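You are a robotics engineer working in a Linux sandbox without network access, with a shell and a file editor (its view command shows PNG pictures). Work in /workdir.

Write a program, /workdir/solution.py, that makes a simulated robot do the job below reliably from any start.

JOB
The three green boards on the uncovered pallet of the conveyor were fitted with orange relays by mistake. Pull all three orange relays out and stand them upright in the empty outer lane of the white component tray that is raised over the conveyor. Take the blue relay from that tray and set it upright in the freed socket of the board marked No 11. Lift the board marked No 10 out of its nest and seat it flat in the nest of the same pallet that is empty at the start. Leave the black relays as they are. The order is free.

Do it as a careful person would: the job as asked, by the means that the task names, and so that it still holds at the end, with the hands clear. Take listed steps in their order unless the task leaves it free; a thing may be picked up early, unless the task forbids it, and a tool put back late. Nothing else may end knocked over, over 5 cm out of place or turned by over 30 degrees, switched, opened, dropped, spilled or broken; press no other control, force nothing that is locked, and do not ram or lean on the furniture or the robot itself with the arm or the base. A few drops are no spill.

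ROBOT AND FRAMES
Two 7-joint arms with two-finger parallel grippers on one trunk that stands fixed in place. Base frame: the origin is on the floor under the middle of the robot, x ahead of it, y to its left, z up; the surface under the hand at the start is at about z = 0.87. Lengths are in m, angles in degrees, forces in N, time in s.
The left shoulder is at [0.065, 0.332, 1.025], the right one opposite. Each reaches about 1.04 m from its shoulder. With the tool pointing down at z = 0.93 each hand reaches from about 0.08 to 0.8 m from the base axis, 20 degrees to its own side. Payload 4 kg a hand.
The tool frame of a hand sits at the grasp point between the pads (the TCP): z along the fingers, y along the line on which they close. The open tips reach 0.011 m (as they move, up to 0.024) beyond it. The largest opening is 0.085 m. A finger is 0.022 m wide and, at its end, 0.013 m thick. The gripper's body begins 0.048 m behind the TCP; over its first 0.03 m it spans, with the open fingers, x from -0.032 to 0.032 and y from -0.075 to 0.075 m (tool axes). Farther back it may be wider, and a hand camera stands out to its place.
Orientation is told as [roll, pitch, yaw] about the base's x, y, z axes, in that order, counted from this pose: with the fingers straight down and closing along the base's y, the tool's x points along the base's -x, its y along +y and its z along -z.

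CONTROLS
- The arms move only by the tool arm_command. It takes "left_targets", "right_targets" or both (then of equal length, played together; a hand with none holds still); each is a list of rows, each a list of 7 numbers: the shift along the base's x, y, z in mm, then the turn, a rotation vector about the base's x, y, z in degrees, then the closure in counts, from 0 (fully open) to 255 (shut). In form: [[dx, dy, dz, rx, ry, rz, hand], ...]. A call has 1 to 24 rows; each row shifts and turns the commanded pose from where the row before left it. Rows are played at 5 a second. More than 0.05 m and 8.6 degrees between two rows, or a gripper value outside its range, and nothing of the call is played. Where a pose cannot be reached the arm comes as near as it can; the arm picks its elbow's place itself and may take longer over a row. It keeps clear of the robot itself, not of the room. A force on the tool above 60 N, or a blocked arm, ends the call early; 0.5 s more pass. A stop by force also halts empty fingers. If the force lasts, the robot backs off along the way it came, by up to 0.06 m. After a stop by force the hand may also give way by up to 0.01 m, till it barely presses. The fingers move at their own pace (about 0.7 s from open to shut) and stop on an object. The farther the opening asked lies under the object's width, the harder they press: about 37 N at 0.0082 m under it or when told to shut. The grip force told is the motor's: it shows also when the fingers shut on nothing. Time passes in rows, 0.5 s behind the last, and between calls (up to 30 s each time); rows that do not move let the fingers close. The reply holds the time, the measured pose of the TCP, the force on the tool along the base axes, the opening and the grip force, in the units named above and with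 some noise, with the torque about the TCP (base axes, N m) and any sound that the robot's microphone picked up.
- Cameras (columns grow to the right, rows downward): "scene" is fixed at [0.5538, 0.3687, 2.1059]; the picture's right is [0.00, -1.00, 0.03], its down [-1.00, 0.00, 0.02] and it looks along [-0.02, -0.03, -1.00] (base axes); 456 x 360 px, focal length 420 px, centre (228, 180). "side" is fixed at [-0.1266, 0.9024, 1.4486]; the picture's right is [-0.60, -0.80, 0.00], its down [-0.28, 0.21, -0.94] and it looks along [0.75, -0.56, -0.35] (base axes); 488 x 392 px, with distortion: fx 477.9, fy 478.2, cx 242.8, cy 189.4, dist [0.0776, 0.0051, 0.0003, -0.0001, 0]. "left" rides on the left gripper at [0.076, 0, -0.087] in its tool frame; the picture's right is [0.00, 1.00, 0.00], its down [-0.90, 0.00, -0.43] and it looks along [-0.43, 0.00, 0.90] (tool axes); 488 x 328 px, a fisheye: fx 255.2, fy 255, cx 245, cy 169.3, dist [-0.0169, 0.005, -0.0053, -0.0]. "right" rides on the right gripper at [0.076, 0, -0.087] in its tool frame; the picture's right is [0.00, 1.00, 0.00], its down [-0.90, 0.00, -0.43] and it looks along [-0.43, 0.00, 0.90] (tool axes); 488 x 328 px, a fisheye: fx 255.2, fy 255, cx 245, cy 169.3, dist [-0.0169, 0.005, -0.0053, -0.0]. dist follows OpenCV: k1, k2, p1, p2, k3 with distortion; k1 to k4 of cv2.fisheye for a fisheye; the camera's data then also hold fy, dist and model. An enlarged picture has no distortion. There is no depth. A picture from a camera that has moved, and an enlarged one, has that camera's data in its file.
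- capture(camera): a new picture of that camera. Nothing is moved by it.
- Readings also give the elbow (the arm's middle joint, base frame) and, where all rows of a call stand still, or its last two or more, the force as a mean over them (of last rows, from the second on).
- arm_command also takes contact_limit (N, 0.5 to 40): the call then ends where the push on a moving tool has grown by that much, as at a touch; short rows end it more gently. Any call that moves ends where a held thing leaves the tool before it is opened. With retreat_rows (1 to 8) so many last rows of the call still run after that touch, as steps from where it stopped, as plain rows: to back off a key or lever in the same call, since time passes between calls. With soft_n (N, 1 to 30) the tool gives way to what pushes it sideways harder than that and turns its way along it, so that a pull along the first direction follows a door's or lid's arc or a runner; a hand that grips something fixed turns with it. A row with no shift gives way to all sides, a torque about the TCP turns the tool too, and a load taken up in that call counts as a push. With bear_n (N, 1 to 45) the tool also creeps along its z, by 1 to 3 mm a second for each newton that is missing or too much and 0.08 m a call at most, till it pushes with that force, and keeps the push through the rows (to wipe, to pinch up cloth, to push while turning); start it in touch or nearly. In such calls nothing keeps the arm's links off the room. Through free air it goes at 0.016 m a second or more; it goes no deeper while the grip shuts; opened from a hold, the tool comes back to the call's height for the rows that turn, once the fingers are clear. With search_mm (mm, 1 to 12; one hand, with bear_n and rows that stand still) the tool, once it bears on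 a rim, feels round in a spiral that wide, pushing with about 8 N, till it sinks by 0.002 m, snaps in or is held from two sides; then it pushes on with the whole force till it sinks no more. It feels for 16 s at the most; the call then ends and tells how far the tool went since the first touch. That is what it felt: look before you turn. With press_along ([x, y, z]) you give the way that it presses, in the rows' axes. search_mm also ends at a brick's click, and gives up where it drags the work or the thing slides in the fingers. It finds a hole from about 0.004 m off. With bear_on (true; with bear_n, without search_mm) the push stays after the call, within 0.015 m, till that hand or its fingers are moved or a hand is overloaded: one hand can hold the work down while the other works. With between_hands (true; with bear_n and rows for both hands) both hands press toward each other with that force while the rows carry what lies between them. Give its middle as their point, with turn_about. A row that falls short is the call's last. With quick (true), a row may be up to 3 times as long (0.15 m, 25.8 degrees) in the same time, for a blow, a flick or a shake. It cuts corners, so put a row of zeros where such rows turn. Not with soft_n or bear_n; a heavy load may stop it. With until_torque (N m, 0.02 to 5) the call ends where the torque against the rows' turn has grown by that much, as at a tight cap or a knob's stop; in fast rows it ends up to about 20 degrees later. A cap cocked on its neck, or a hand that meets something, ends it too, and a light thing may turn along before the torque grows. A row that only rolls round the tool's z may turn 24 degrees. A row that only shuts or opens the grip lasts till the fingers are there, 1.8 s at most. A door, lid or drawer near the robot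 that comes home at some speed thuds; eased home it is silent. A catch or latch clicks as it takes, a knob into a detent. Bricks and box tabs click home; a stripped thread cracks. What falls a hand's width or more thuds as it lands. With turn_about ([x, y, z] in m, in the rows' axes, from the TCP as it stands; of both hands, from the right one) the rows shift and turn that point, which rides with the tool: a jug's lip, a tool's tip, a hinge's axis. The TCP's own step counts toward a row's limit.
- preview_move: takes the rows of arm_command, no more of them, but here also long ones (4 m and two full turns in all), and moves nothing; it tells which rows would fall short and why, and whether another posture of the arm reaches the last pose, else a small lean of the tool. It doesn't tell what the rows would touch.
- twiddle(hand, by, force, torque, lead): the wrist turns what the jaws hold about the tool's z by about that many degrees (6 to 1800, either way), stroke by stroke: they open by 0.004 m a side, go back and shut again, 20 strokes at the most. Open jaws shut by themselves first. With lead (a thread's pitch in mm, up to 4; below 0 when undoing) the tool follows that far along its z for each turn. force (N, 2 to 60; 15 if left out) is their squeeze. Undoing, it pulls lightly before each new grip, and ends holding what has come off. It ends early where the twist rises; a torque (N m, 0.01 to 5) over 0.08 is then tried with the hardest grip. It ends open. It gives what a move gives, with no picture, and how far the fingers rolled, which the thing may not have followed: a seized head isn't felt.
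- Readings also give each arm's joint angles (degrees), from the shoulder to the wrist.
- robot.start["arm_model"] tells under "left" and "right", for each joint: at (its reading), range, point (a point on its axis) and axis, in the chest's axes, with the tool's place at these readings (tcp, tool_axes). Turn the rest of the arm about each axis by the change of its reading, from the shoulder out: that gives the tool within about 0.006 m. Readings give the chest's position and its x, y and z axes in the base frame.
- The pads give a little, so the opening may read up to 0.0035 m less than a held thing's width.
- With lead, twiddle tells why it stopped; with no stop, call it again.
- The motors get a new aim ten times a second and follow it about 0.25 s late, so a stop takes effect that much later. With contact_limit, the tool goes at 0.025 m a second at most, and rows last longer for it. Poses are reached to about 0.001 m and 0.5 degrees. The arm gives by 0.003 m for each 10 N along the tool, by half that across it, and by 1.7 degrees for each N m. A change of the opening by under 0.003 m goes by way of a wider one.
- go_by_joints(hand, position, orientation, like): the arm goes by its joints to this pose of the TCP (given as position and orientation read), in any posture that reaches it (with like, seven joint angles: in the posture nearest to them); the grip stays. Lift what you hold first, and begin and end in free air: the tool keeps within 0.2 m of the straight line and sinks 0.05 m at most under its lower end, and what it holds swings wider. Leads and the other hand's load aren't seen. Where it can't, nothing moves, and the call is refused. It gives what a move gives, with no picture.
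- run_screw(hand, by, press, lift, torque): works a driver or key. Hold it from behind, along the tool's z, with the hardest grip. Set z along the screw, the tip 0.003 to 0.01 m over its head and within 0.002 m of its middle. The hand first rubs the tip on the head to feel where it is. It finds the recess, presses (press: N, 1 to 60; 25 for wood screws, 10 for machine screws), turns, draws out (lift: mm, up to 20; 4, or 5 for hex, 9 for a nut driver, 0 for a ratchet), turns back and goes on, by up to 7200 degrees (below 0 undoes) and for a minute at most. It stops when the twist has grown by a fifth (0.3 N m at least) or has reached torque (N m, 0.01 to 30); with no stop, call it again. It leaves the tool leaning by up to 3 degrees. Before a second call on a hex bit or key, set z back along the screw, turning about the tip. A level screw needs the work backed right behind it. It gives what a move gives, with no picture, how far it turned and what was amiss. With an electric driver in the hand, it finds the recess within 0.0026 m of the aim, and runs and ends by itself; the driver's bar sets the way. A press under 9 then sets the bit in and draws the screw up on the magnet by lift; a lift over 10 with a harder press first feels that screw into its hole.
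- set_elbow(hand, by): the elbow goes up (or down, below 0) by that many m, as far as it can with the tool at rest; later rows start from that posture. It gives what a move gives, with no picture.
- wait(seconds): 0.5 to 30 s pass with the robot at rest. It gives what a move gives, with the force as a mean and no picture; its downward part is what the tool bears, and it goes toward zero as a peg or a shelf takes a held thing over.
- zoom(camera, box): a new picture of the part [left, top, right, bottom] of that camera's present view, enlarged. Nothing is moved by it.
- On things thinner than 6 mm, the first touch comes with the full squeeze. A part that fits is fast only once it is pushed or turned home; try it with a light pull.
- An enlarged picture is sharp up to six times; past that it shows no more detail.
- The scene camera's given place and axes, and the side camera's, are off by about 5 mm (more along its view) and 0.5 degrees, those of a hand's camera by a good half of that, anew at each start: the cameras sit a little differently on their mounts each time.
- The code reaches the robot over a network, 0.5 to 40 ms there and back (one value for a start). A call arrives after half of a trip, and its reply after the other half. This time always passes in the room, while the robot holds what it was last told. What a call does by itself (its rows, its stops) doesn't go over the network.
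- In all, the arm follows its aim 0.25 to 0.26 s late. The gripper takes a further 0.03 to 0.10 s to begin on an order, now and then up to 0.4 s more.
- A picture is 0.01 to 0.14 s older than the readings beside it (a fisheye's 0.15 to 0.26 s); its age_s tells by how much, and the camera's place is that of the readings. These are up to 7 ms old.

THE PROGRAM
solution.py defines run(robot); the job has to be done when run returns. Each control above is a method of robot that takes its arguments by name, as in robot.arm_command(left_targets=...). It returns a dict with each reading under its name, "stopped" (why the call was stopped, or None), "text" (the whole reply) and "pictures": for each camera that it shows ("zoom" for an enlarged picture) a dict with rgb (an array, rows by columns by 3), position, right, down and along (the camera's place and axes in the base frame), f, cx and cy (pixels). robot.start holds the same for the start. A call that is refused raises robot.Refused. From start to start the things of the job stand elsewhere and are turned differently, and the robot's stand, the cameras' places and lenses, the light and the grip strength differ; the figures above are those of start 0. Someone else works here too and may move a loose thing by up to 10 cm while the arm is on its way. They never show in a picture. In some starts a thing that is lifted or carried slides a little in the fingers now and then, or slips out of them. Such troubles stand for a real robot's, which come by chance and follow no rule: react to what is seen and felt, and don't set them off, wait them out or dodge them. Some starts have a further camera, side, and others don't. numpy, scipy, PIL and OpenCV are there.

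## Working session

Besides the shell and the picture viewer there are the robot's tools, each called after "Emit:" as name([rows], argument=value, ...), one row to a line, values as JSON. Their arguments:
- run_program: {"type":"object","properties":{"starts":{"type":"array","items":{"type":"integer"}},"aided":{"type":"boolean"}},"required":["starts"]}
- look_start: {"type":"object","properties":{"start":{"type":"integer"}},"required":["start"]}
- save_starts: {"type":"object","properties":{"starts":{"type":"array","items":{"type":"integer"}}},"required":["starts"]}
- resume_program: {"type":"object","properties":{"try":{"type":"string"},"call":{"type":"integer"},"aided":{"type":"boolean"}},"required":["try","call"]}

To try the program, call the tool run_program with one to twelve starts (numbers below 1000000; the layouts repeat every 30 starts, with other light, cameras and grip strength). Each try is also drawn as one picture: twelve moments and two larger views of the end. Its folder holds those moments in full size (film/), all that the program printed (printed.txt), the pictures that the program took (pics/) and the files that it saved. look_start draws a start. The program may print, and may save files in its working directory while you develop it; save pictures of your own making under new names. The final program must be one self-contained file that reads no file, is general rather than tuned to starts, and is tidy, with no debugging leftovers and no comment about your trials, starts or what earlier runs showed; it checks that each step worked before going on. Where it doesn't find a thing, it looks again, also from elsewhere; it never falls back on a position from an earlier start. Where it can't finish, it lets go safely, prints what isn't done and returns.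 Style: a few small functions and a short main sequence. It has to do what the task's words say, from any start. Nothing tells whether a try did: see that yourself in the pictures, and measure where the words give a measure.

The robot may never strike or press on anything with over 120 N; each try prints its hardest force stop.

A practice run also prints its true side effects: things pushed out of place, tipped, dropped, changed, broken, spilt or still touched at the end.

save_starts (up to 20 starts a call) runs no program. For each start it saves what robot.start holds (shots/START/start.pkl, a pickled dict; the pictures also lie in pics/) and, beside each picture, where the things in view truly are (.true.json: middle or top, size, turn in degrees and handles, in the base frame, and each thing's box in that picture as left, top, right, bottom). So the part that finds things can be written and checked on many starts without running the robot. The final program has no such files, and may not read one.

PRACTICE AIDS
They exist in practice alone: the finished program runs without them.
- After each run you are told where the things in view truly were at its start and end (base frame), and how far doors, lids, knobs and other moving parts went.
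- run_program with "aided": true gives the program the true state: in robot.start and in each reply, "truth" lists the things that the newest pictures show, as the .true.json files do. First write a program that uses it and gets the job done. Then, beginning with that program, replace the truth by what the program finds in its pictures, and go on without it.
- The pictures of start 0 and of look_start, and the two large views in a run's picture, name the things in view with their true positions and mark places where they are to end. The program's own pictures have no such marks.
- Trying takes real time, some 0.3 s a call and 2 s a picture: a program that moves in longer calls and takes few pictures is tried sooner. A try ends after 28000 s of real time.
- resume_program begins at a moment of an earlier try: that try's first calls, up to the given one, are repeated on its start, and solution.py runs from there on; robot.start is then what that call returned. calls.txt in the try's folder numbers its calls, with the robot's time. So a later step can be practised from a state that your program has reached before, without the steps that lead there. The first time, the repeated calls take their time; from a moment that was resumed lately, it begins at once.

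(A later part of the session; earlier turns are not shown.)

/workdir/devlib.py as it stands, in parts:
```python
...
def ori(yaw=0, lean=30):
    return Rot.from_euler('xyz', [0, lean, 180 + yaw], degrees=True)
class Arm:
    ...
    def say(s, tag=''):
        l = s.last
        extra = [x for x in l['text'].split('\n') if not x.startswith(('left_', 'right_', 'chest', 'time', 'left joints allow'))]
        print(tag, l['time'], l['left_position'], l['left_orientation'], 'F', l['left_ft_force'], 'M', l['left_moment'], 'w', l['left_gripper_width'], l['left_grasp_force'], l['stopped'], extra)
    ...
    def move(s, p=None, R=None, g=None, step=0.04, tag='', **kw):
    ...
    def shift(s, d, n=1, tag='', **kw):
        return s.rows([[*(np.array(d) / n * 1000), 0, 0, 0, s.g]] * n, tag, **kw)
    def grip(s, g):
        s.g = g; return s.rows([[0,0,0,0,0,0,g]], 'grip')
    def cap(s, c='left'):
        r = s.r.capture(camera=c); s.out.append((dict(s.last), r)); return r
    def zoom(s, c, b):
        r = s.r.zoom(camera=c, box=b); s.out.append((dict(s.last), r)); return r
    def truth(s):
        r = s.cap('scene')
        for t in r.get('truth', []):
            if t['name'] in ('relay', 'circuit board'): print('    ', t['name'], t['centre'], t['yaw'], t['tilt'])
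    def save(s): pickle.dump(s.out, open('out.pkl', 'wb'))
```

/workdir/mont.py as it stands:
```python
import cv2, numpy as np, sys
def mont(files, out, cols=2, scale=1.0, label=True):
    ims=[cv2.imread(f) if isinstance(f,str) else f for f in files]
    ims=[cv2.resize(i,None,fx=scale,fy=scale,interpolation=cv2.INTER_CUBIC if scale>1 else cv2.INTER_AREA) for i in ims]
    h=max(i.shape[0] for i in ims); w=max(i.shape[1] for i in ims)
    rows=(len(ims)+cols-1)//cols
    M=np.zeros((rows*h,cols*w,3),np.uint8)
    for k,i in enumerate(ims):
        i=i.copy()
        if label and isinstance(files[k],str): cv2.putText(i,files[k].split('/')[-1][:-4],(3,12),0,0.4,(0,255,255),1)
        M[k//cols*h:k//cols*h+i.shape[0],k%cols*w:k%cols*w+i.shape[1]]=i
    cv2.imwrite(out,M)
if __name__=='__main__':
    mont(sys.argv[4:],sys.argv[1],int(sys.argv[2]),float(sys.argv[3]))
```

View /workdir/v/a.png

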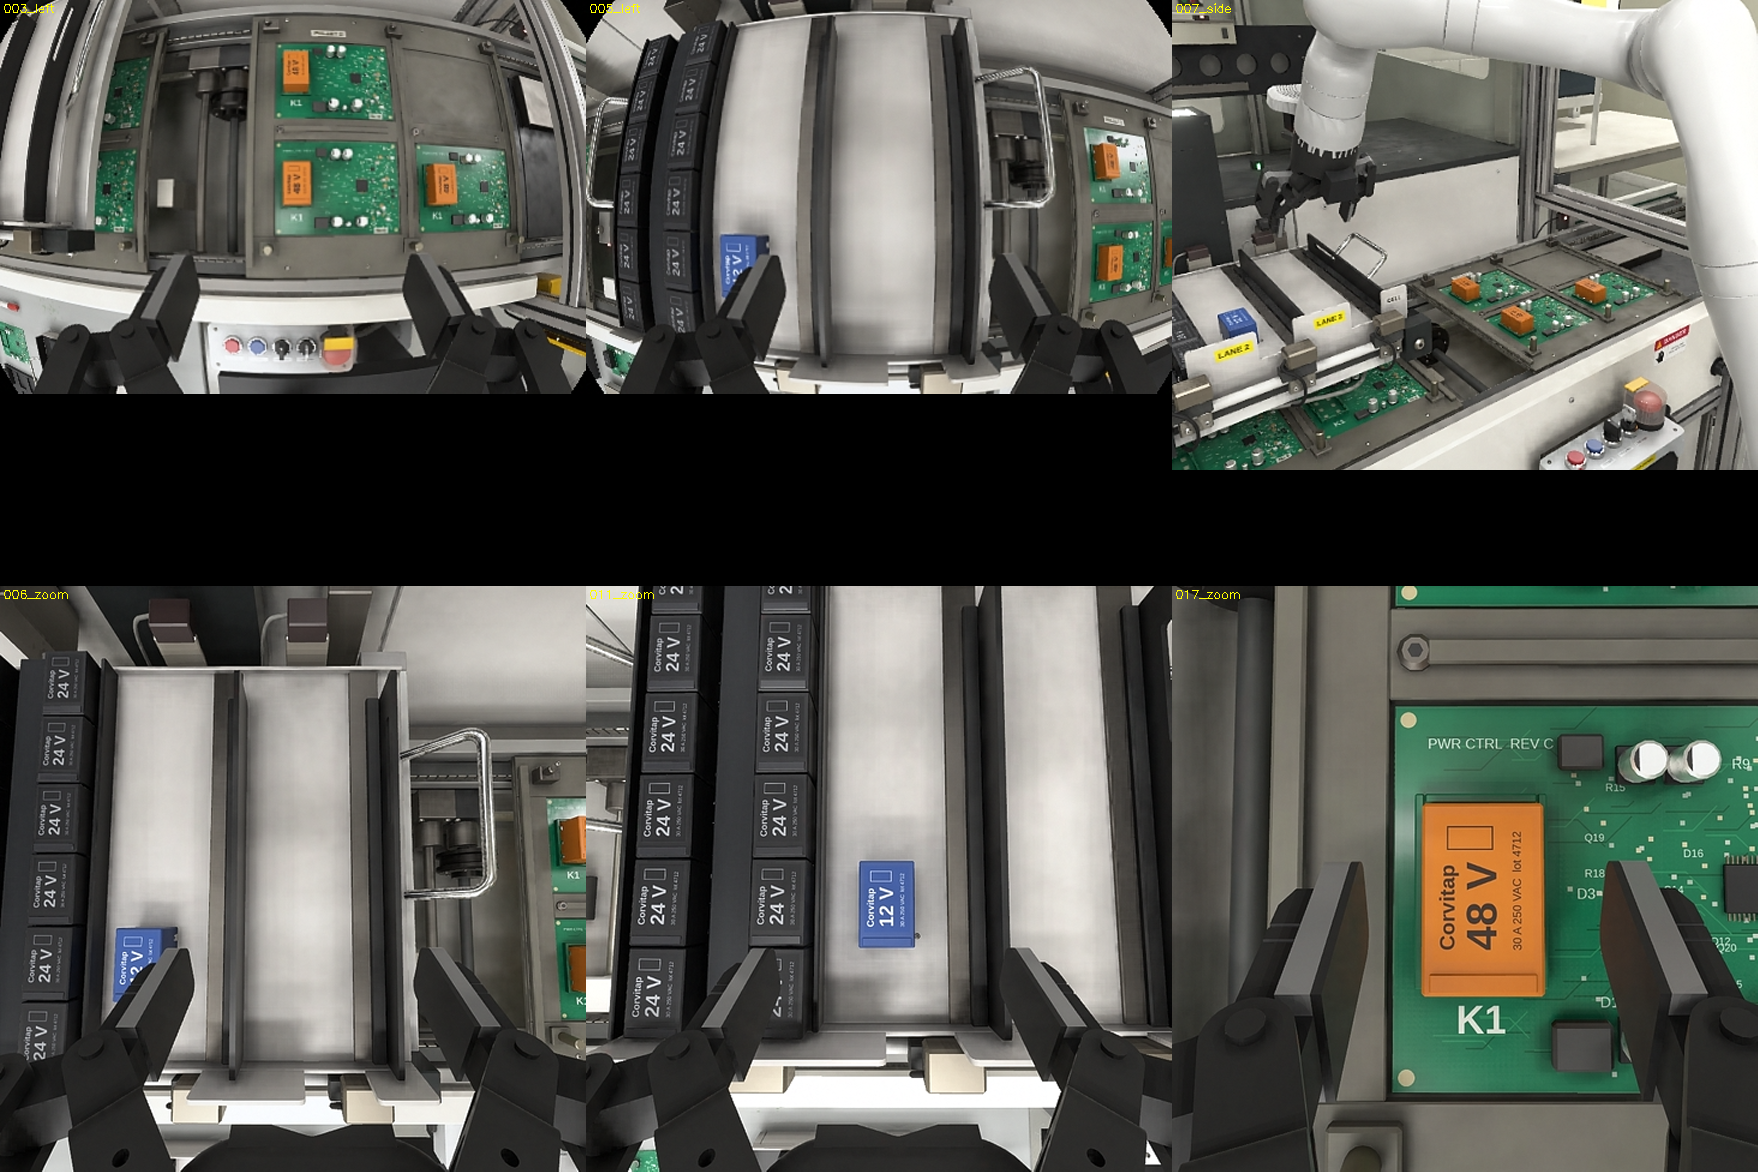

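View /workdir/v/b.png

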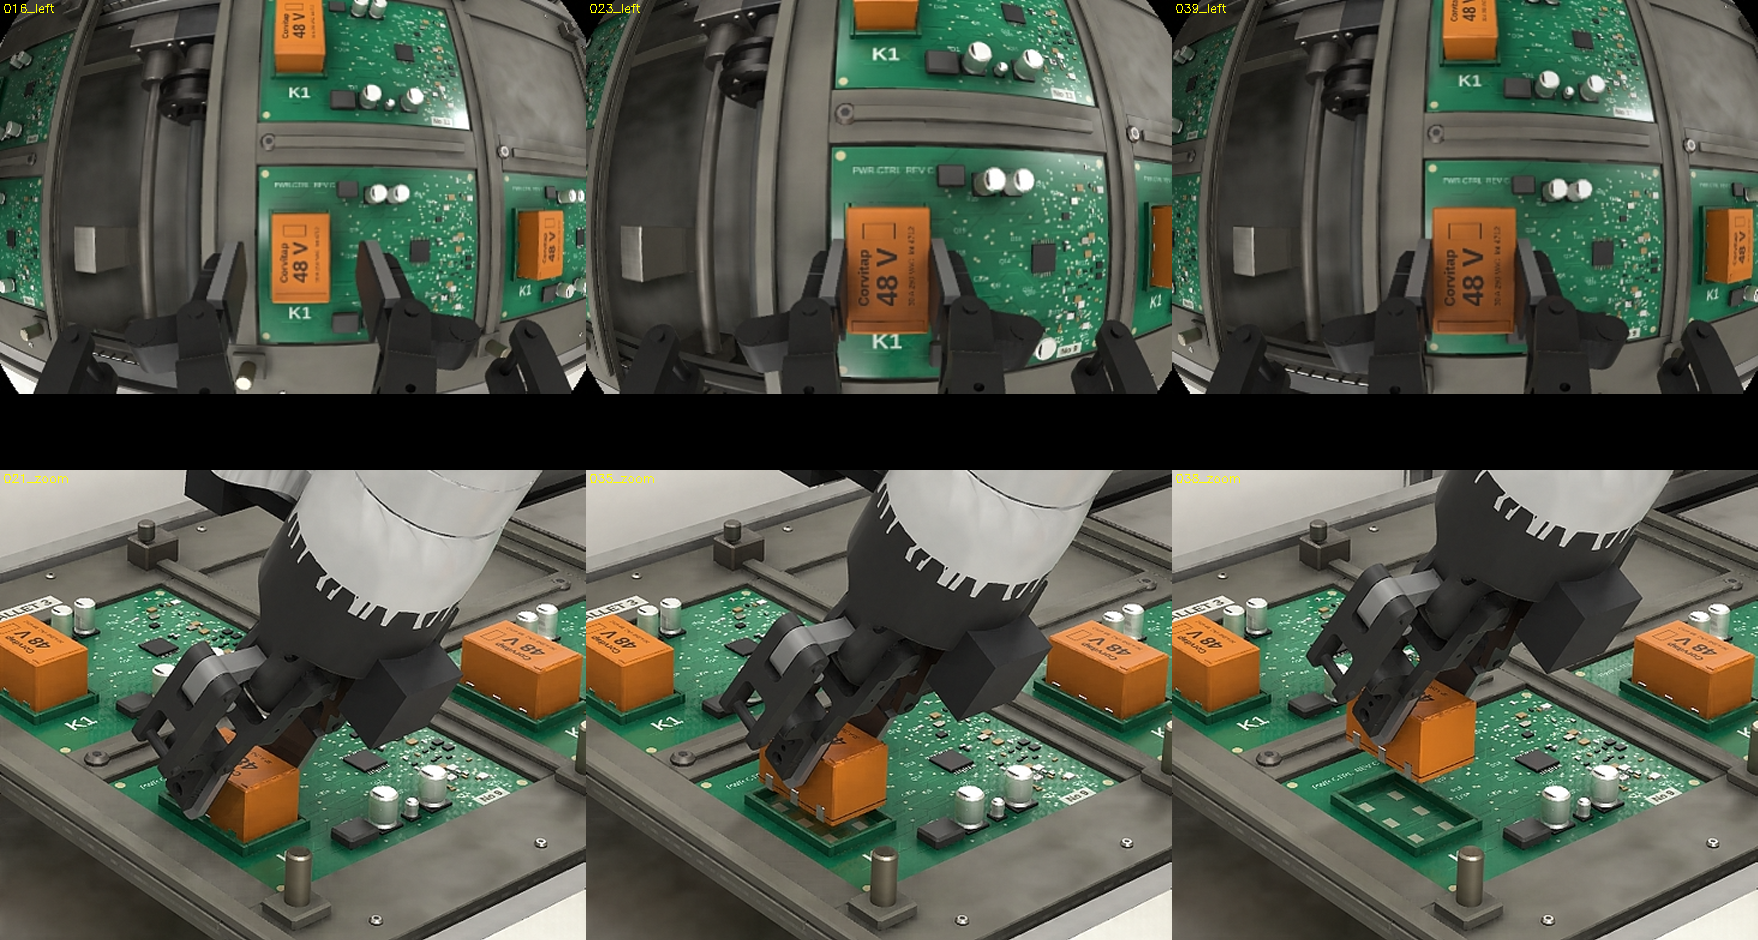

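```bash
cd /workdir; cat > geo.py <<'EOF'
import cv2, numpy as np, json
def load(path):
    c=json.load(open(path+'.json')); c={k:(np.array(v) if isinstance(v,list) else v) for k,v in c.items()}
    c['rgb']=cv2.imread(path+'.png')[:,:,::-1].copy(); return c
def project(c,P):
    d=np.asarray(P,float)-c['position']; x,y,z=d@c['right'],d@c['down'],d@c['along']
    if c.get('model')=='fisheye':
        r=np.hypot(x,y)+1e-12; t=np.arctan2(r,z); k=c['dist']; s=t*(1+k[0]*t**2+k[1]*t**4+k[2]*t**6+k[3]*t**8)/r
        u,v=x*s,y*s
    else:
        u,v=x/z,y/z
        if 'dist' in c:
            k=c['dist']; r2=u*u+v*v; s=1+k[0]*r2+k[1]*r2**2; u,v=u*s,v*s
    return np.stack([c['f']*u+c['cx'],c.get('fy',c['f'])*v+c['cy']],-1)
def ray(c,uv):
    u,v=(uv[0]-c['cx'])/c['f'],(uv[1]-c['cy'])/c.get('fy',c['f'])
    if c.get('model')=='fisheye':
        rd=np.hypot(u,v); t=rd; k=c['dist']
        for _ in range(10): t=rd/(1+k[0]*t**2+k[1]*t**4+k[2]*t**6)
        u,v=u/rd*np.tan(t),v/rd*np.tan(t)
    elif 'dist' in c:
        k=c['dist']; a,b=u,v
        for _ in range(10): r2=a*a+b*b; s=1+k[0]*r2+k[1]*r2**2; a,b=u/s,v/s
        u,v=a,b
    d=c['along']+u*c['right']+v*c['down']; return d/np.linalg.norm(d)
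def onz(c,uv,z):
    d=ray(c,uv); return c['position']+d*(z-c['position'][2])/d[2]
def tri(obs):
    A=np.zeros((3,3)); b=np.zeros(3)
    for c,uv in obs:
        d=ray(c,uv); M=np.eye(3)-np.outer(d,d); A+=M; b+=M@c['position']
    return np.linalg.solve(A,b)
def rectify(c,centre,z,hx,hy,res):
    xs=centre[0]+np.arange(hx,-hx,-res); ys=centre[1]+np.arange(hy,-hy,-res)
    X,Y=np.meshgrid(xs,ys,indexing='ij'); uv=project(c,np.stack([X,Y,np.full_like(X,z)],-1)).astype(np.float32)
    return cv2.remap(c['rgb'],uv[...,0]-0.5,uv[...,1]-0.5,cv2.INTER_CUBIC)
def grid(im,centre,hx,hy,res,step=0.01):
    im=im.copy()
    for k in range(-int(hx/step),int(hx/step)+1):
        r=int(round((hx-k*step)/res)); cv2.line(im,(0,r),(12,r),(255,255,0),1); cv2.putText(im,str(round(k*step*1000)),(14,r+4),0,0.35,(255,255,0),1)
    for k in range(-int(hy/step),int(hy/step)+1):
        r=int(round((hy-k*step)/res)); cv2.line(im,(r,0),(r,12),(255,255,0),1); cv2.putText(im,str(round(k*step*1000)),(r-8,24),0,0.35,(255,255,0),1)
    return im
EOF
python3 -c "
from geo import *
from mont import mont
o=[]
for p,cen in (('runs/003_start0/pics/002_zoom',(0.522,0.248)),('runs/003_start0/pics/011_zoom',(0.522,0.248)),('runs/004_start0/pics/017_zoom',(0.522,0.248)),('runs/004_start0/pics/038_zoom',(0.522,0.248))):
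    c=load(p); o.append(grid(rectify(c,cen,0.9328,0.075,0.095,0.0002),cen,0.075,0.095,0.0002)[:,:,::-1])
mont(o,'v/a.png',2,1.0)
"
```

```text
(no output)
```

View /workdir/v/a.png

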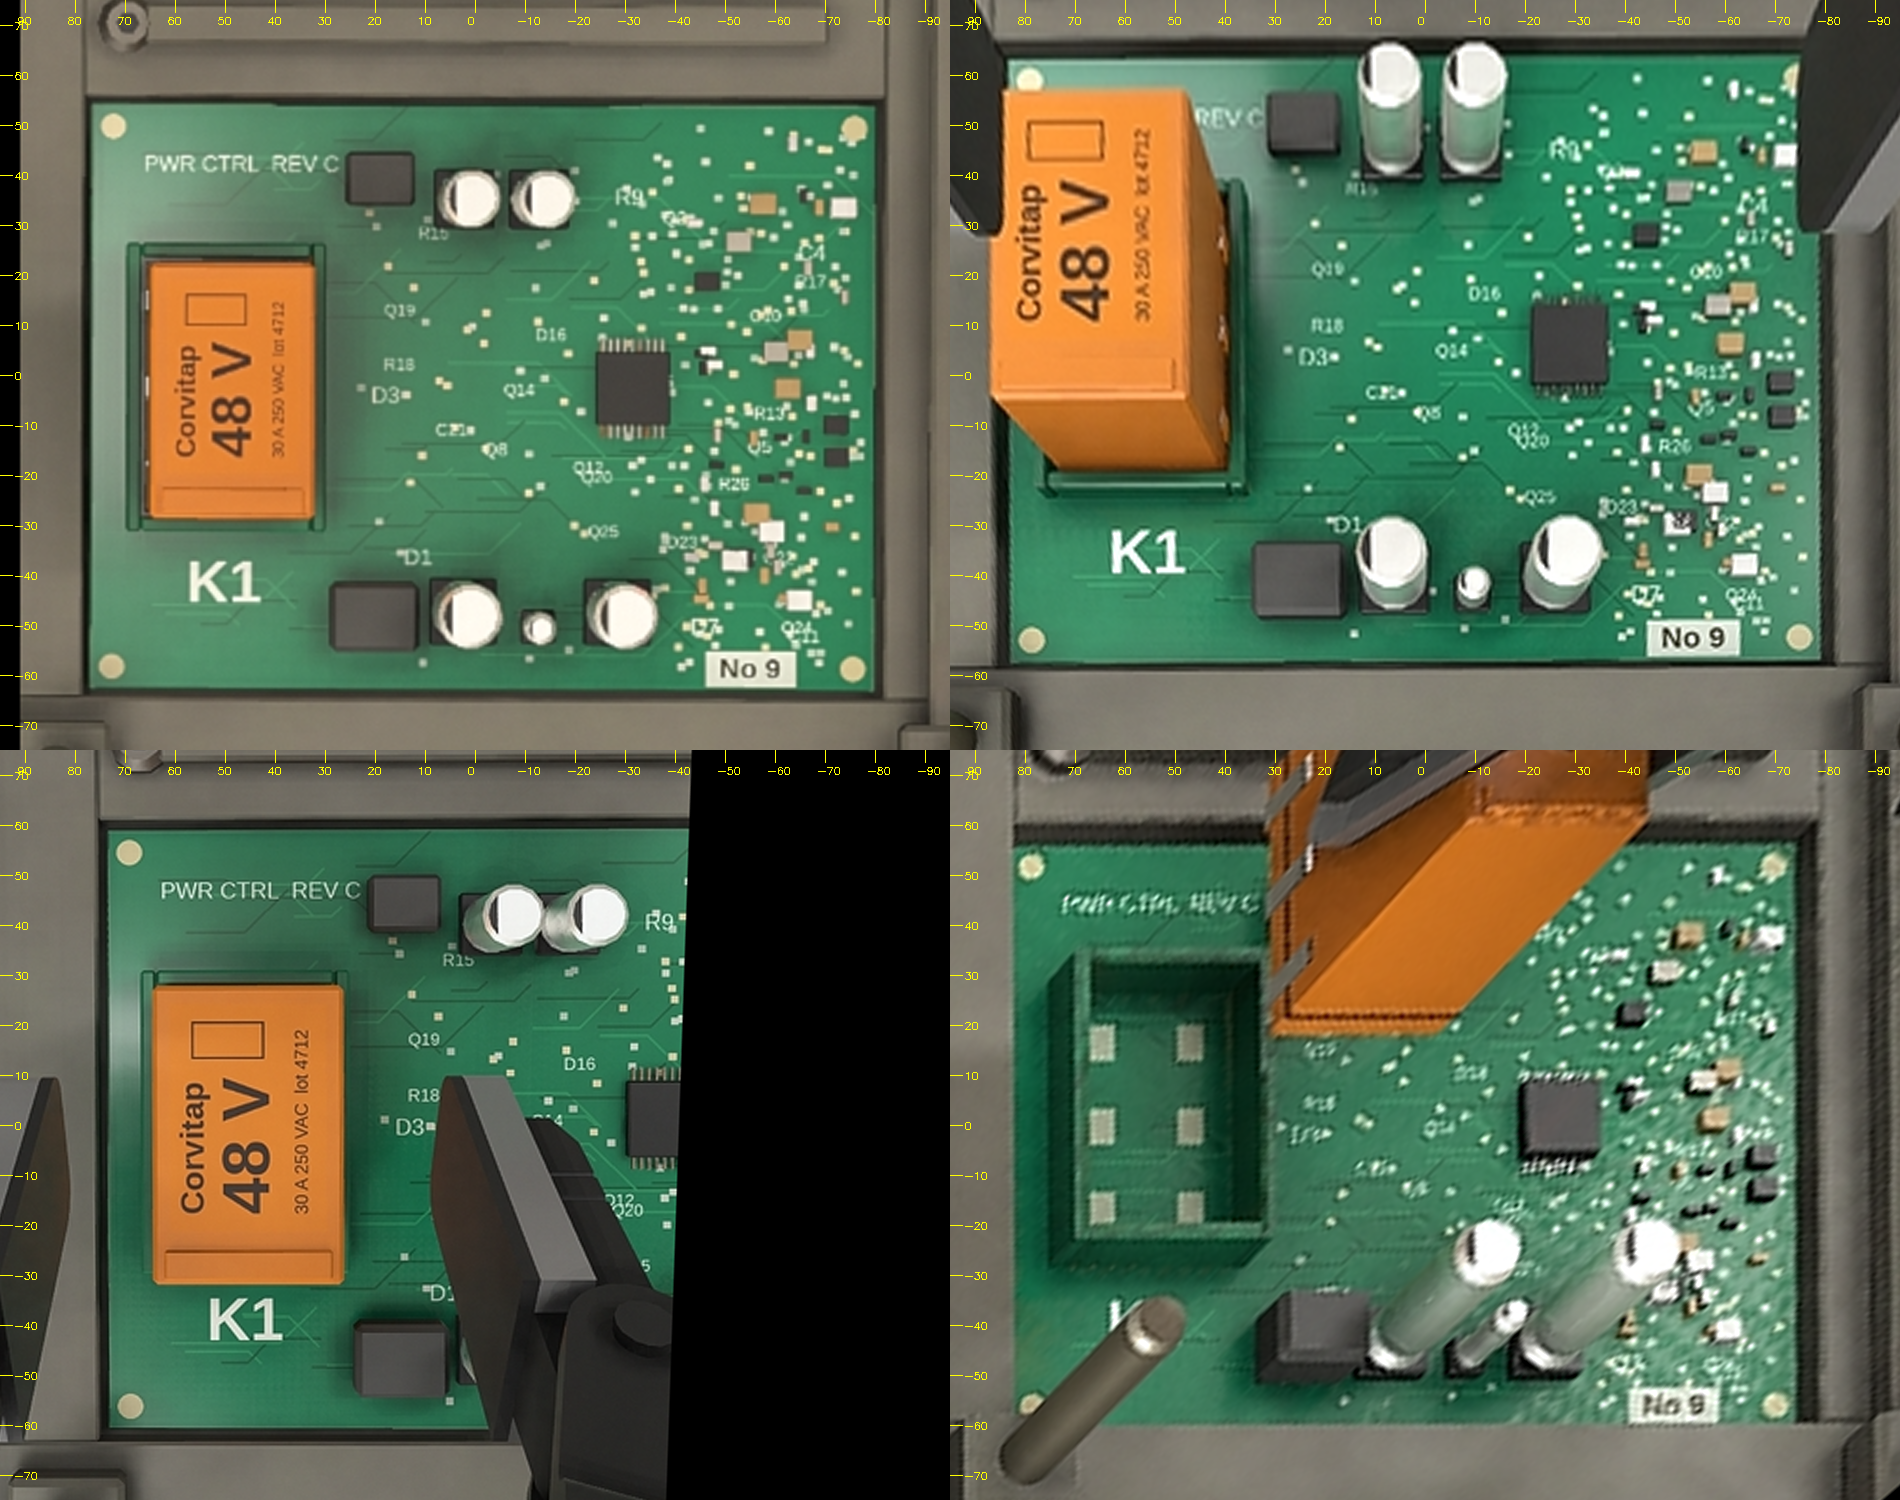

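```bash
cd /workdir; cat devlib.py - > solution.py <<'EOF'
def run(robot):
    a = Arm(robot)
    a.last = robot.go_by_joints(hand='left', position=[0.45, 0.25, 1.2], orientation=[0, 30, 180], like=[0, 0, 0, 90, 0, 60, 0]); a.say('joints')
    a.move([0.517, 0.113, 1.02], ori(), g=115)
    a.move([0.517, 0.113, 0.968], ori(), step=0.015); a.move([0.517, 0.113, 0.968], ori())
    a.grip(255)
    a.last = robot.wait(seconds=4); a.say('wait')
    a.shift([0, 0, 0.03], 3)
    a.last = robot.wait(seconds=8); a.say('wait')
    a.move([0.5, 0.3, 1.19], ori())
    a.move([0.553, 0.635, 1.19], ori()); a.move([0.553, 0.635, 1.11], ori()); a.zoom('side', [40, 170, 240, 330])
    a.move([0.553, 0.635, 1.09], ori(), contact_limit=4); a.zoom('side', [40, 170, 240, 330]); a.cap()
    a.grip(115); a.shift([0, 0, 0.09], 4); a.truth()
    a.move([0.5, 0.3, 1.19], ori(), g=0)
    # board by front capacitors
    x, y = 0.522 - 0.0435, 0.061 - 0.012
    a.move([x, y, 1.03], ori(0, 0), g=80); a.move([x, y, 1.03], ori(0, 0)); a.cap()
    a.move([x, y, 0.9328 + 0.007 + 0.022], ori(0, 0), contact_limit=5); a.move([x, y, 0.9328 + 0.007 + 0.022], ori(0, 0))
    a.zoom('side', [320, 200, 420, 280])
    a.grip(255); a.zoom('side', [320, 200, 420, 280]); a.truth()
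    a.last = robot.wait(seconds=4); a.say('wait')
    a.shift([0, 0, 0.025], 5); a.truth(); a.zoom('side', [320, 200, 420, 280]); a.cap()
    a.last = robot.wait(seconds=8); a.say('wait'); a.truth()
    a.shift([0.15, 0, 0], 10); a.truth(); a.zoom('side', [280, 180, 380, 260]); a.cap()
    a.shift([0, 0, -0.03], 6, contact_limit=5); a.truth(); a.zoom('side', [280, 180, 380, 260]); a.cap()
    a.grip(80); a.shift([0, 0, 0.05], 4); a.truth(); a.zoom('side', [280, 180, 380, 260]); a.cap()
    a.save()
EOF
```

```text
(no output)
```

Emit:
run_program(starts=[0], aided=true)

```text
start 0: the program ran to its end; ended at 74 s after 48 calls; force stops 0; side effects: none; picture: runs/005_start0/film.png
truly, at the start (base frame, m): relay middle [0.524, 0.3, 0.948], turned -90.0 degrees; third lane of the cell component tray top [0.631, 0.635, 1.064], turned -90.0 degrees; relay middle [0.674, 0.3, 0.948], turned -90.0 degrees; relay middle [0.524, 0.113, 0.948], turned -90.0 degrees; relay middle [0.551, 0.747, 1.079], turned -90.0 degrees; relay socket of board No 11 top [0.674, 0.3, 0.933], turned -90.0 degrees; circuit board middle [0.522, 0.061, 0.941], turned -90.0 degrees; back right nest of pallet 3 top [0.672, 0.061, 0.931], turned -90.0 degrees; main switch middle [0.295, -0.335, 0.79], turned to 90.0 degrees (shut 0.0, open 90.0); emergency stop cover middle [0.291, 0.244, 0.903], turned to -0.0 degrees (shut 0.0, open 135.0); conveyor direction switch middle [0.292, 0.323, 0.885], turned to 0.0 degrees (shut -45.0, open 45.0); conveyor emergency stop middle [0.292, 0.244, 0.897], slid to 0.0 (shut 0.0, open 0.007); conveyor key switch middle [0.292, 0.287, 0.885], turned to 0.0 degrees (shut 0.0, open 90.0); conveyor start button middle [0.292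, 0.36, 0.875], slid to -0.0 (shut 0.0, open 0.004); conveyor stop button middle [0.292, 0.398, 0.875], slid to -0.0 (shut 0.0, open 0.004); circuit board middle [0.522, 0.248, 0.941], turned -90.0 degrees
truly, at the end (base frame, m): relay middle [0.524, 0.3, 0.948], turned -90.0 degrees; third lane of the cell component tray top [0.631, 0.635, 1.064], turned -90.0 degrees; relay middle [0.674, 0.3, 0.948], turned -90.0 degrees; relay middle [0.56, 0.635, 1.079], turned -90.0 degrees; relay middle [0.551, 0.747, 1.079], turned -90.0 degrees; relay socket of board No 11 top [0.674, 0.3, 0.933], turned -90.0 degrees; circuit board middle [0.672, 0.061, 0.941], turned -90.0 degrees; back right nest of pallet 3 top [0.672, 0.061, 0.931], turned -90.0 degrees; board pallet middle [0.597, 0.162, 0.945], turned -90.0 degrees; circuit board middle [0.672, 0.248, 0.941], turned -90.0 degrees; circuit board middle [0.522, 0.248, 0.941], turned -90.0 degrees; main switch middle [0.295, -0.335, 0.79], turned to 90.0 degrees (shut 0.0, open 90.0); emergency stop cover middle [0.291, 0.244, 0.903], turned to -0.0 degrees (shut 0.0, open 135.0); conveyor emergency stop middle [0.292, 0.244, 0.897], slid to 0.0 (shut 0.0, open 0.007); conveyor key switch middle [0.292, 0.287, 0.885], turned to 0.0 degrees (shut 0.0, open 90.0)
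truly, parts that move: main switch turns from 0 (shut) to 90 (open) degrees: 90 at the start, 90 to 90 on the way, 90 at the end; emergency stop cover turns from 0 (shut) to 135 (open) degrees: -0 at the start, -0 to -0 on the way, -0 at the end; conveyor direction switch turns from -45 (shut) to 45 (open) degrees: 0 at the start, 0 to 0 on the way, 0 at the end; conveyor emergency stop slides from 0 (shut) to 7 (open) mm: 0 at the start, 0 to 0 on the way, 0 at the end; conveyor key switch turns from 0 (shut) to 90 (open) degrees: 0 at the start, 0 to 0 on the way, 0 at the end; conveyor start button slides from 0 (shut) to 4 (open) mm: -0 at the start, -0 to -0 on the way, -0 at the end; conveyor stop button slides from 0 (shut) to 4 (open) mm: -0 at the start, -0 to -0 on the way, -0 at the end
3, -179.7] F [0.5, -0.2, -0.9] M [-0.01, 0.03, 0.03] w 0.0437 36.6 None []
     relay [0.524, 0.3, 0.948] -90.0 0
     relay [0.674, 0.3, 0.948] -90.0 0
     relay [0.56, 0.635, 1.079] -90.0 0
     relay [0.551, 0.747, 1.079] -90.0 0
     circuit board [0.522, 0.06, 0.966] -90.0 0
     circuit board [0.522, 0.248, 0.941] -90.0 0
     circuit board [0.672, 0.248, 0.941] -90.0 0
wait 66.5 [0.4773, 0.0487, 0.9875] [-0.3, 0.3, -179.7] F [0.3, 1.1, -1.5] M [-0.02, 0.05, -0.03] w 0.0437 36.9 None []
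     relay [0.524, 0.3, 0.948] -90.0 0
     relay [0.674, 0.3, 0.948] -90.0 0
     relay [0.56, 0.635, 1.079] -90.0 0
     relay [0.551, 0.747, 1.079] -90.0 0
     circuit board [0.522, 0.06, 0.966] -90.0 0
     circuit board [0.522, 0.248, 0.941] -90.0 0
     circuit board [0.672, 0.248, 0.941] -90.0 0
 69.1 [0.6282, 0.0489, 0.9875] [-0.3, 0.2, -179.8] F [-0.1, 0.6, -0.6] M [0.0, -0.01, 0.01] w 0.0437 36.7 None []
     relay [0.524, 0.3, 0.948] -90.0 0
     relay [0.674, 0.3, 0.948] -90.0 0
     relay [0.56, 0.635, 1.079] -90.0 0
     relay [0.551, 0.747, 1.079] -90.0 0
     circuit board [0.672, 0.061, 0.965] -90.0 0
     circuit board [0.672, 0.248, 0.941] -90.0 0
     circuit board [0.522, 0.248, 0.941] -90.0 0
 71.2 [0.6277, 0.0491, 0.9627] [-0.3, 0.5, -179.7] F [0.0, 0.0, -0.6] M [-0.08, -0.04, 0.0] w 0.0437 36.6 stopped in row 6 (left hand): the force on the tool changed by as much as was asked; the commanded pose now lies on the row's line, as far along as the tool got ["stopped in row 6 (left hand): the force on the tool changed by as much as was asked; the commanded pose now lies on the row's line, as far along as the tool got"]
     relay [0.524, 0.3, 0.948] -90.0 0
     relay [0.674, 0.3, 0.948] -90.0 0
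     relay [0.56, 0.635, 1.079] -90.0 0
     relay [0.551, 0.747, 1.079] -90.0 0
     circuit board [0.672, 0.061, 0.941] -90.0 0
     circuit board [0.672, 0.248, 0.941] -90.0 0
     circuit board [0.522, 0.248, 0.941] -90.0 0
grip 72.2 [0.6277, 0.049, 0.9627] [-0.3, 0.5, -179.7] F [0.9, -0.4, 0.1] M [-0.03, -0.01, 0.02] w 0.0584 0.1 None []
 73.5 [0.6274, 0.0499, 1.0145] [-0.2, 0.1, -179.7] F [-0.9, -0.1, -0.6] M [-0.01, 0.01, 0.01] w 0.0584 0.0 None []
     relay [0.524, 0.3, 0.948] -90.0 0
     relay [0.674, 0.3, 0.948] -90.0 0
     relay [0.56, 0.635, 1.079] -90.0 0
     relay [0.551, 0.747, 1.079] -90.0 0
     circuit board [0.672, 0.061, 0.941] -90.0 0
     circuit board [0.672, 0.248, 0.941] -90.0 0
     circuit board [0.522, 0.248, 0.941] -90.0 0
```

```bash
cd /workdir; D=$(ls -d runs/* | tail -1); grep -v "relay \[0.5[25][14], 0.[37]\|relay \[0.674\|0.248, 0.941" $D/printed.txt | cut -c1-220; ls $D/pics/*.png | xargs -n1 basename | tr '\n' ' '
```

```text
joints 9.8 [0.4503, 0.25, 1.1997] [-0.4, 29.9, 179.6] F [0.4, -0.2, 0.4] M [-0.01, 0.02, 0.0] w 0.0851 0.2 None []
 12.3 [0.5179, 0.1136, 1.0215] [0.2, 30.2, -180.0] F [-0.6, -0.5, -1.1] M [-0.05, 0.05, -0.05] w 0.0471 0.1 None []
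 13.6 [0.5153, 0.1138, 0.9669] [0.1, 30.1, -179.4] F [0.2, 0.6, -0.3] M [0.03, -0.03, -0.01] w 0.0471 0.1 None []
 14.4 [0.517, 0.1122, 0.9686] [0.2, 29.7, 179.8] F [-0.4, 0.5, 0.4] M [0.01, -0.06, 0.02] w 0.0471 0.1 None []
grip 16.3 [0.5177, 0.1117, 0.9688] [0.1, 29.8, 179.9] F [0.4, 1.3, 2.8] M [-0.01, 0.01, 0.0] w 0.0321 36.9 None []
wait 20.9 [0.5175, 0.1114, 0.9688] [0.2, 29.8, 179.9] F [1.2, 1.1, 1.8] M [0.01, 0.02, -0.01] w 0.0321 36.9 None []
 22.0 [0.517, 0.1113, 0.9988] [0.2, 29.8, 179.9] F [0.1, 0.4, -0.9] M [-0.01, 0.01, 0.02] w 0.0321 37.1 None []
wait 30.5 [0.517, 0.1113, 0.9985] [0.2, 29.8, 179.9] F [-1.0, -0.8, -0.4] M [-0.01, -0.01, 0.01] w 0.0321 36.4 None []
 32.4 [0.5013, 0.3022, 1.1891] [0.2, 29.8, 179.8] F [0.4, 1.1, -0.4] M [-0.05, -0.03, 0.02] w 0.0321 37.0 None []
 34.7 [0.552, 0.6319, 1.19] [-0.3, 30.2, 179.9] F [0.4, 0.6, -0.7] M [0.0, 0.0, -0.03] w 0.0321 36.9 None []
 35.9 [0.5514, 0.6366, 1.1101] [-0.3, 30.2, 180.0] F [-0.5, -0.6, -0.4] M [0.0, -0.01, 0.0] w 0.0321 36.9 None []
 37.2 [0.5526, 0.635, 1.1004] [0.4, 30.1, -179.7] F [0.7, -0.3, 1.4] M [0.02, 0.03, 0.02] w 0.0321 36.9 stopped in row 1 (left hand): the force on the tool changed by as much as was asked; the commanded pose now lies on 
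grip 38.2 [0.5526, 0.635, 1.1003] [0.4, 30.1, -179.6] F [0.0, 0.2, 0.6] M [-0.02, 0.0, 0.01] w 0.0468 0.0 None []
 39.5 [0.5534, 0.6351, 1.1906] [0.3, 30.0, -179.6] F [-0.4, -0.3, -0.9] M [-0.03, 0.03, -0.03] w 0.0468 0.0 None []
     relay [0.56, 0.635, 1.079] -90.0 0
     circuit board [0.522, 0.06, 0.941] -90.0 0
     relay [0.552, 0.81, 1.079] -90.0 0
     relay [0.603, 0.81, 1.079] -90.0 0
     relay [0.501, 0.81, 1.079] -91.0 0
     relay [0.655, 0.81, 1.079] -90.0 0
     relay [0.706, 0.81, 1.079] -90.0 0
     circuit board [0.522, 0.602, 0.941] -90.0 0
     relay [0.552, 0.878, 1.079] -90.0 0
 42.6 [0.5016, 0.3015, 1.1877] [-0.2, 30.1, 179.7] F [0.6, -0.3, 0.3] M [0.05, -0.01, -0.03] w 0.0849 0.3 None []
 44.7 [0.4775, 0.0482, 1.0319] [-0.3, -0.1, 179.8] F [0.2, -0.3, 0.5] M [0.04, -0.02, 0.04] w 0.0588 0.0 None []
 46.2 [0.4788, 0.0488, 1.0306] [0.3, -0.1, -179.7] F [-0.6, 0.1, 0.5] M [0.01, 0.0, 0.01] w 0.0588 0.0 None []
 49.5 [0.4786, 0.0493, 0.9607] [0.2, -0.2, 179.8] F [0.4, -0.1, -0.2] M [0.03, 0.01, -0.03] w 0.0588 0.0 None []
 50.2 [0.4779, 0.0484, 0.9619] [-0.3, 0.3, -179.7] F [0.1, 0.4, 0.5] M [0.03, -0.01, 0.0] w 0.0588 0.0 None []
grip 51.9 [0.478, 0.0485, 0.9627] [-0.3, 0.3, -179.7] F [0.2, 0.6, 1.4] M [0.19, -0.01, -0.01] w 0.0437 36.7 None []
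     relay [0.56, 0.635, 1.079] -90.0 0
     circuit board [0.522, 0.06, 0.941] -90.0 0
wait 56.5 [0.4779, 0.0486, 0.9627] [-0.3, 0.3, -179.7] F [0.2, 0.0, -0.2] M [-0.02, 0.01, -0.01] w 0.0437 37.1 None []
 58.0 [0.4774, 0.0486, 0.988] [-0.2, 0.3, -179.7] F [0.5, -0.2, -0.9] M [-0.01, 0.03, 0.03] w 0.0437 36.6 None []
     relay [0.56, 0.635, 1.079] -90.0 0
     circuit board [0.522, 0.06, 0.966] -90.0 0
wait 66.5 [0.4773, 0.0487, 0.9875] [-0.3, 0.3, -179.7] F [0.3, 1.1, -1.5] M [-0.02, 0.05, -0.03] w 0.0437 36.9 None []
     relay [0.56, 0.635, 1.079] -90.0 0
     circuit board [0.522, 0.06, 0.966] -90.0 0
 69.1 [0.6282, 0.0489, 0.9875] [-0.3, 0.2, -179.8] F [-0.1, 0.6, -0.6] M [0.0, -0.01, 0.01] w 0.0437 36.7 None []
     relay [0.56, 0.635, 1.079] -90.0 0
     circuit board [0.672, 0.061, 0.965] -90.0 0
 71.2 [0.6277, 0.0491, 0.9627] [-0.3, 0.5, -179.7] F [0.0, 0.0, -0.6] M [-0.08, -0.04, 0.0] w 0.0437 36.6 stopped in row 6 (left hand): the force on the tool changed by as much as was asked; the commanded pose now lies o
     relay [0.56, 0.635, 1.079] -90.0 0
     circuit board [0.672, 0.061, 0.941] -90.0 0
grip 72.2 [0.6277, 0.049, 0.9627] [-0.3, 0.5, -179.7] F [0.9, -0.4, 0.1] M [-0.03, -0.01, 0.02] w 0.0584 0.1 None []
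 73.5 [0.6274, 0.0499, 1.0145] [-0.2, 0.1, -179.7] F [-0.9, -0.1, -0.6] M [-0.01, 0.01, 0.01] w 0.0584 0.0 None []
     relay [0.56, 0.635, 1.079] -90.0 0
     circuit board [0.672, 0.061, 0.941] -90.0 0
000_left.png 000_right.png 000_scene.png 000_side.png 017_zoom.png 019_zoom.png 020_left.png 023_scene.png 028_left.png 032_zoom.png 034_zoom.png 035_scene.png 039_scene.png 040_zoom.png 041_left.png 044_scene.png 046_scene.png 047_zoom.png 048_left.png 050_scene.png 051_zoom.png 052_left.png 055_scene.png 056_zoom.png 057_left.png 
```

```bash
cd /workdir; P=runs/005_start0/pics; python3 mont.py v/a.png 3 1.2 $P/017_zoom.png $P/019_zoom.png $P/020_left.png $P/034_zoom.png $P/040_zoom.png  $P/041_left.png $P/047_zoom.png $P/051_zoom.png $P/052_left.png
```

```text
(no output)
```

View /workdir/v/a.png

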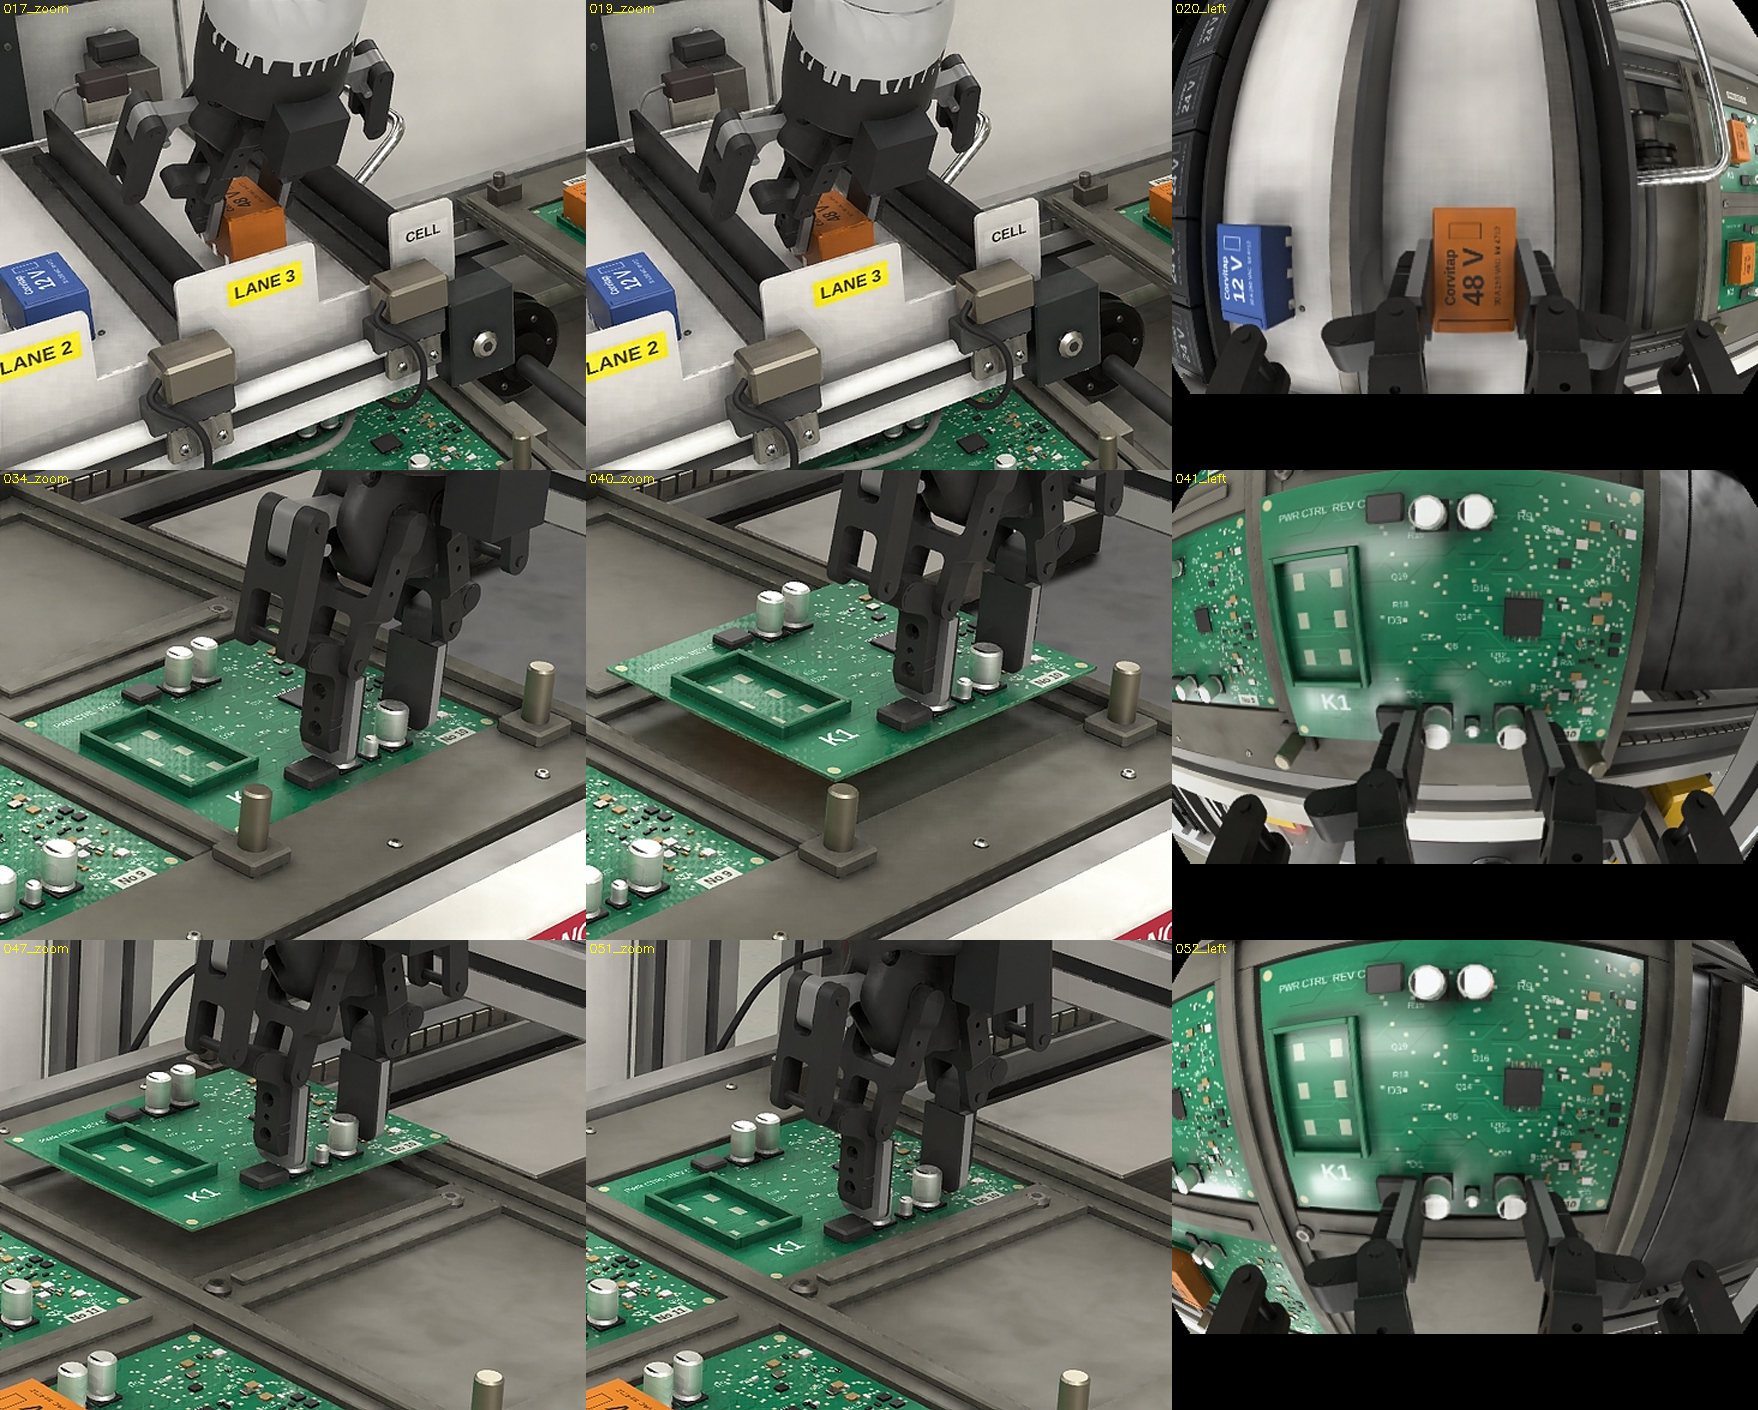

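```bash
cd /workdir; cat devlib.py - > solution.py <<'EOF'
def things(r, name): return [t for t in r['truth'] if t['name'].startswith(name)]
def nearest(r, name, p):
    return min(things(r, name), key=lambda t: np.linalg.norm(np.array(t['centre']) - p))
class Lost(Exception): pass
def run(robot):
    a = Arm(robot); S = robot.start
    lane = np.array(things(S, 'third')[0]['top']); sock = np.array(things(S, 'relay socket')[0]['top']); nest = np.array(things(S, 'back right')[0]['top'])
    a.last = robot.go_by_joints(hand='left', position=[0.45, 0.25, 1.2], orientation=[0, 30, 180], like=[0, 0, 0, 90, 0, 60, 0]); a.say('joints')
    def mv(*k, **kw):
        a.move(*k, **kw)
        if a.last['stopped'] and 'as much as was asked' not in a.last['stopped']:
            print('!!STOP', a.last['stopped']); a.truth(); a.cap(); a.cap('side') if 'side' in S['pictures'] else 0; raise Lost
    def show(tag, name):
        t = nearest(a.cap(), name, a.p); print('##', tag, name, t['centre'], t['yaw'], t['tilt'], 'rel', np.round((np.array(t['centre']) - a.p) * 1000), a.last['left_orientation'])
    def pick(p):
        mv(p + [-0.007, 0, 0.075], ori(), g=115)
        t = nearest(a.cap(), 'relay', p); c = np.array(t['centre']); print('## pick', p, t)
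        yaw = (t['yaw'] + 90 + 90) % 180 - 90
        g = c + Rot.from_euler('z', yaw, degrees=True).apply([-0.007, 0, 0.02])
        mv(g + [0, 0, 0.05], ori(yaw)); mv(g, ori(yaw), step=0.015); mv(g, ori(yaw)); a.grip(255)
        mv(g + [0, 0, 0.03], ori(yaw), step=0.01); show('lifted', 'relay')
    def place(p):
        g = p + [-0.007, 0, 0.035]
        mv(g + [0, 0, 0.015], ori()); mv(g + [0, 0, 0.015], ori()); show('over', 'relay')
        mv(g - [0, 0, 0.005], ori(), contact_limit=4); a.grip(115); a.shift([0, 0, 0.05], 3); show('placed', 'relay')
    try:
        for k, d in enumerate([(0, 0), (-0.15, 0), (-0.15, -0.187)]):
          try:
            p = sock + [*d, 0.015]
            pick(p)
            mv([a.p[0], 0.35, 1.18], ori()); show('up', 'relay')
            q = lane + [0.02 - 0.06 * k, 0, 0]
            mv([q[0] - 0.007, q[1], 1.18], ori()); place(q); mv([a.p[0], a.p[1], 1.18], ori())
            if k < 2: mv([0.5, 0.35, 1.18], ori())
          except Lost:
            a.move([0.5, 0.35, 1.18], ori(), g=115)
        try:
            p = lane + [-0.08, 0.112, 0.015]
            mv([p[0] - 0.02, p[1], 1.18], ori()); pick(p); mv([p[0] - 0.02, p[1], 1.18], ori()); show('up', 'relay')
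            mv([sock[0] - 0.05, 0.35, 1.18], ori()); place(sock)
        except Lost:
            a.move([0.5, 0.35, 1.18], ori(), g=115)
        b = nest + [-0.15, 0, 0.01]
        mv([b[0] - 0.0435, b[1] - 0.012, 1.05], ori(0, 0), g=80)
        t = nearest(a.cap(), 'circuit', b); print('## board', b, t)
        g = np.array(t['centre']) + [-0.0435, -0.012, 0.0215]
        mv(g, ori(0, 0), step=0.015); mv(g, ori(0, 0)); a.grip(255)
        mv(g + [0, 0, 0.025], ori(0, 0), step=0.005); show('lifted', 'circuit')
        g = nest + [-0.0435, -0.012, 0.0315]
        mv(g + [0, 0, 0.025], ori(0, 0), step=0.015); mv(g + [0, 0, 0.012], ori(0, 0)); mv(g + [0, 0, 0.012], ori(0, 0)); show('over', 'circuit')
        mv(g - [0, 0, 0.004], ori(0, 0), contact_limit=5); a.grip(80); a.shift([0, 0, 0.06], 3); show('placed', 'circuit')
    except Lost:
        pass
    a.move([0.45, 0.3, 1.18], ori(), g=0)
    a.save()
EOF
```

```text
(no output)
```

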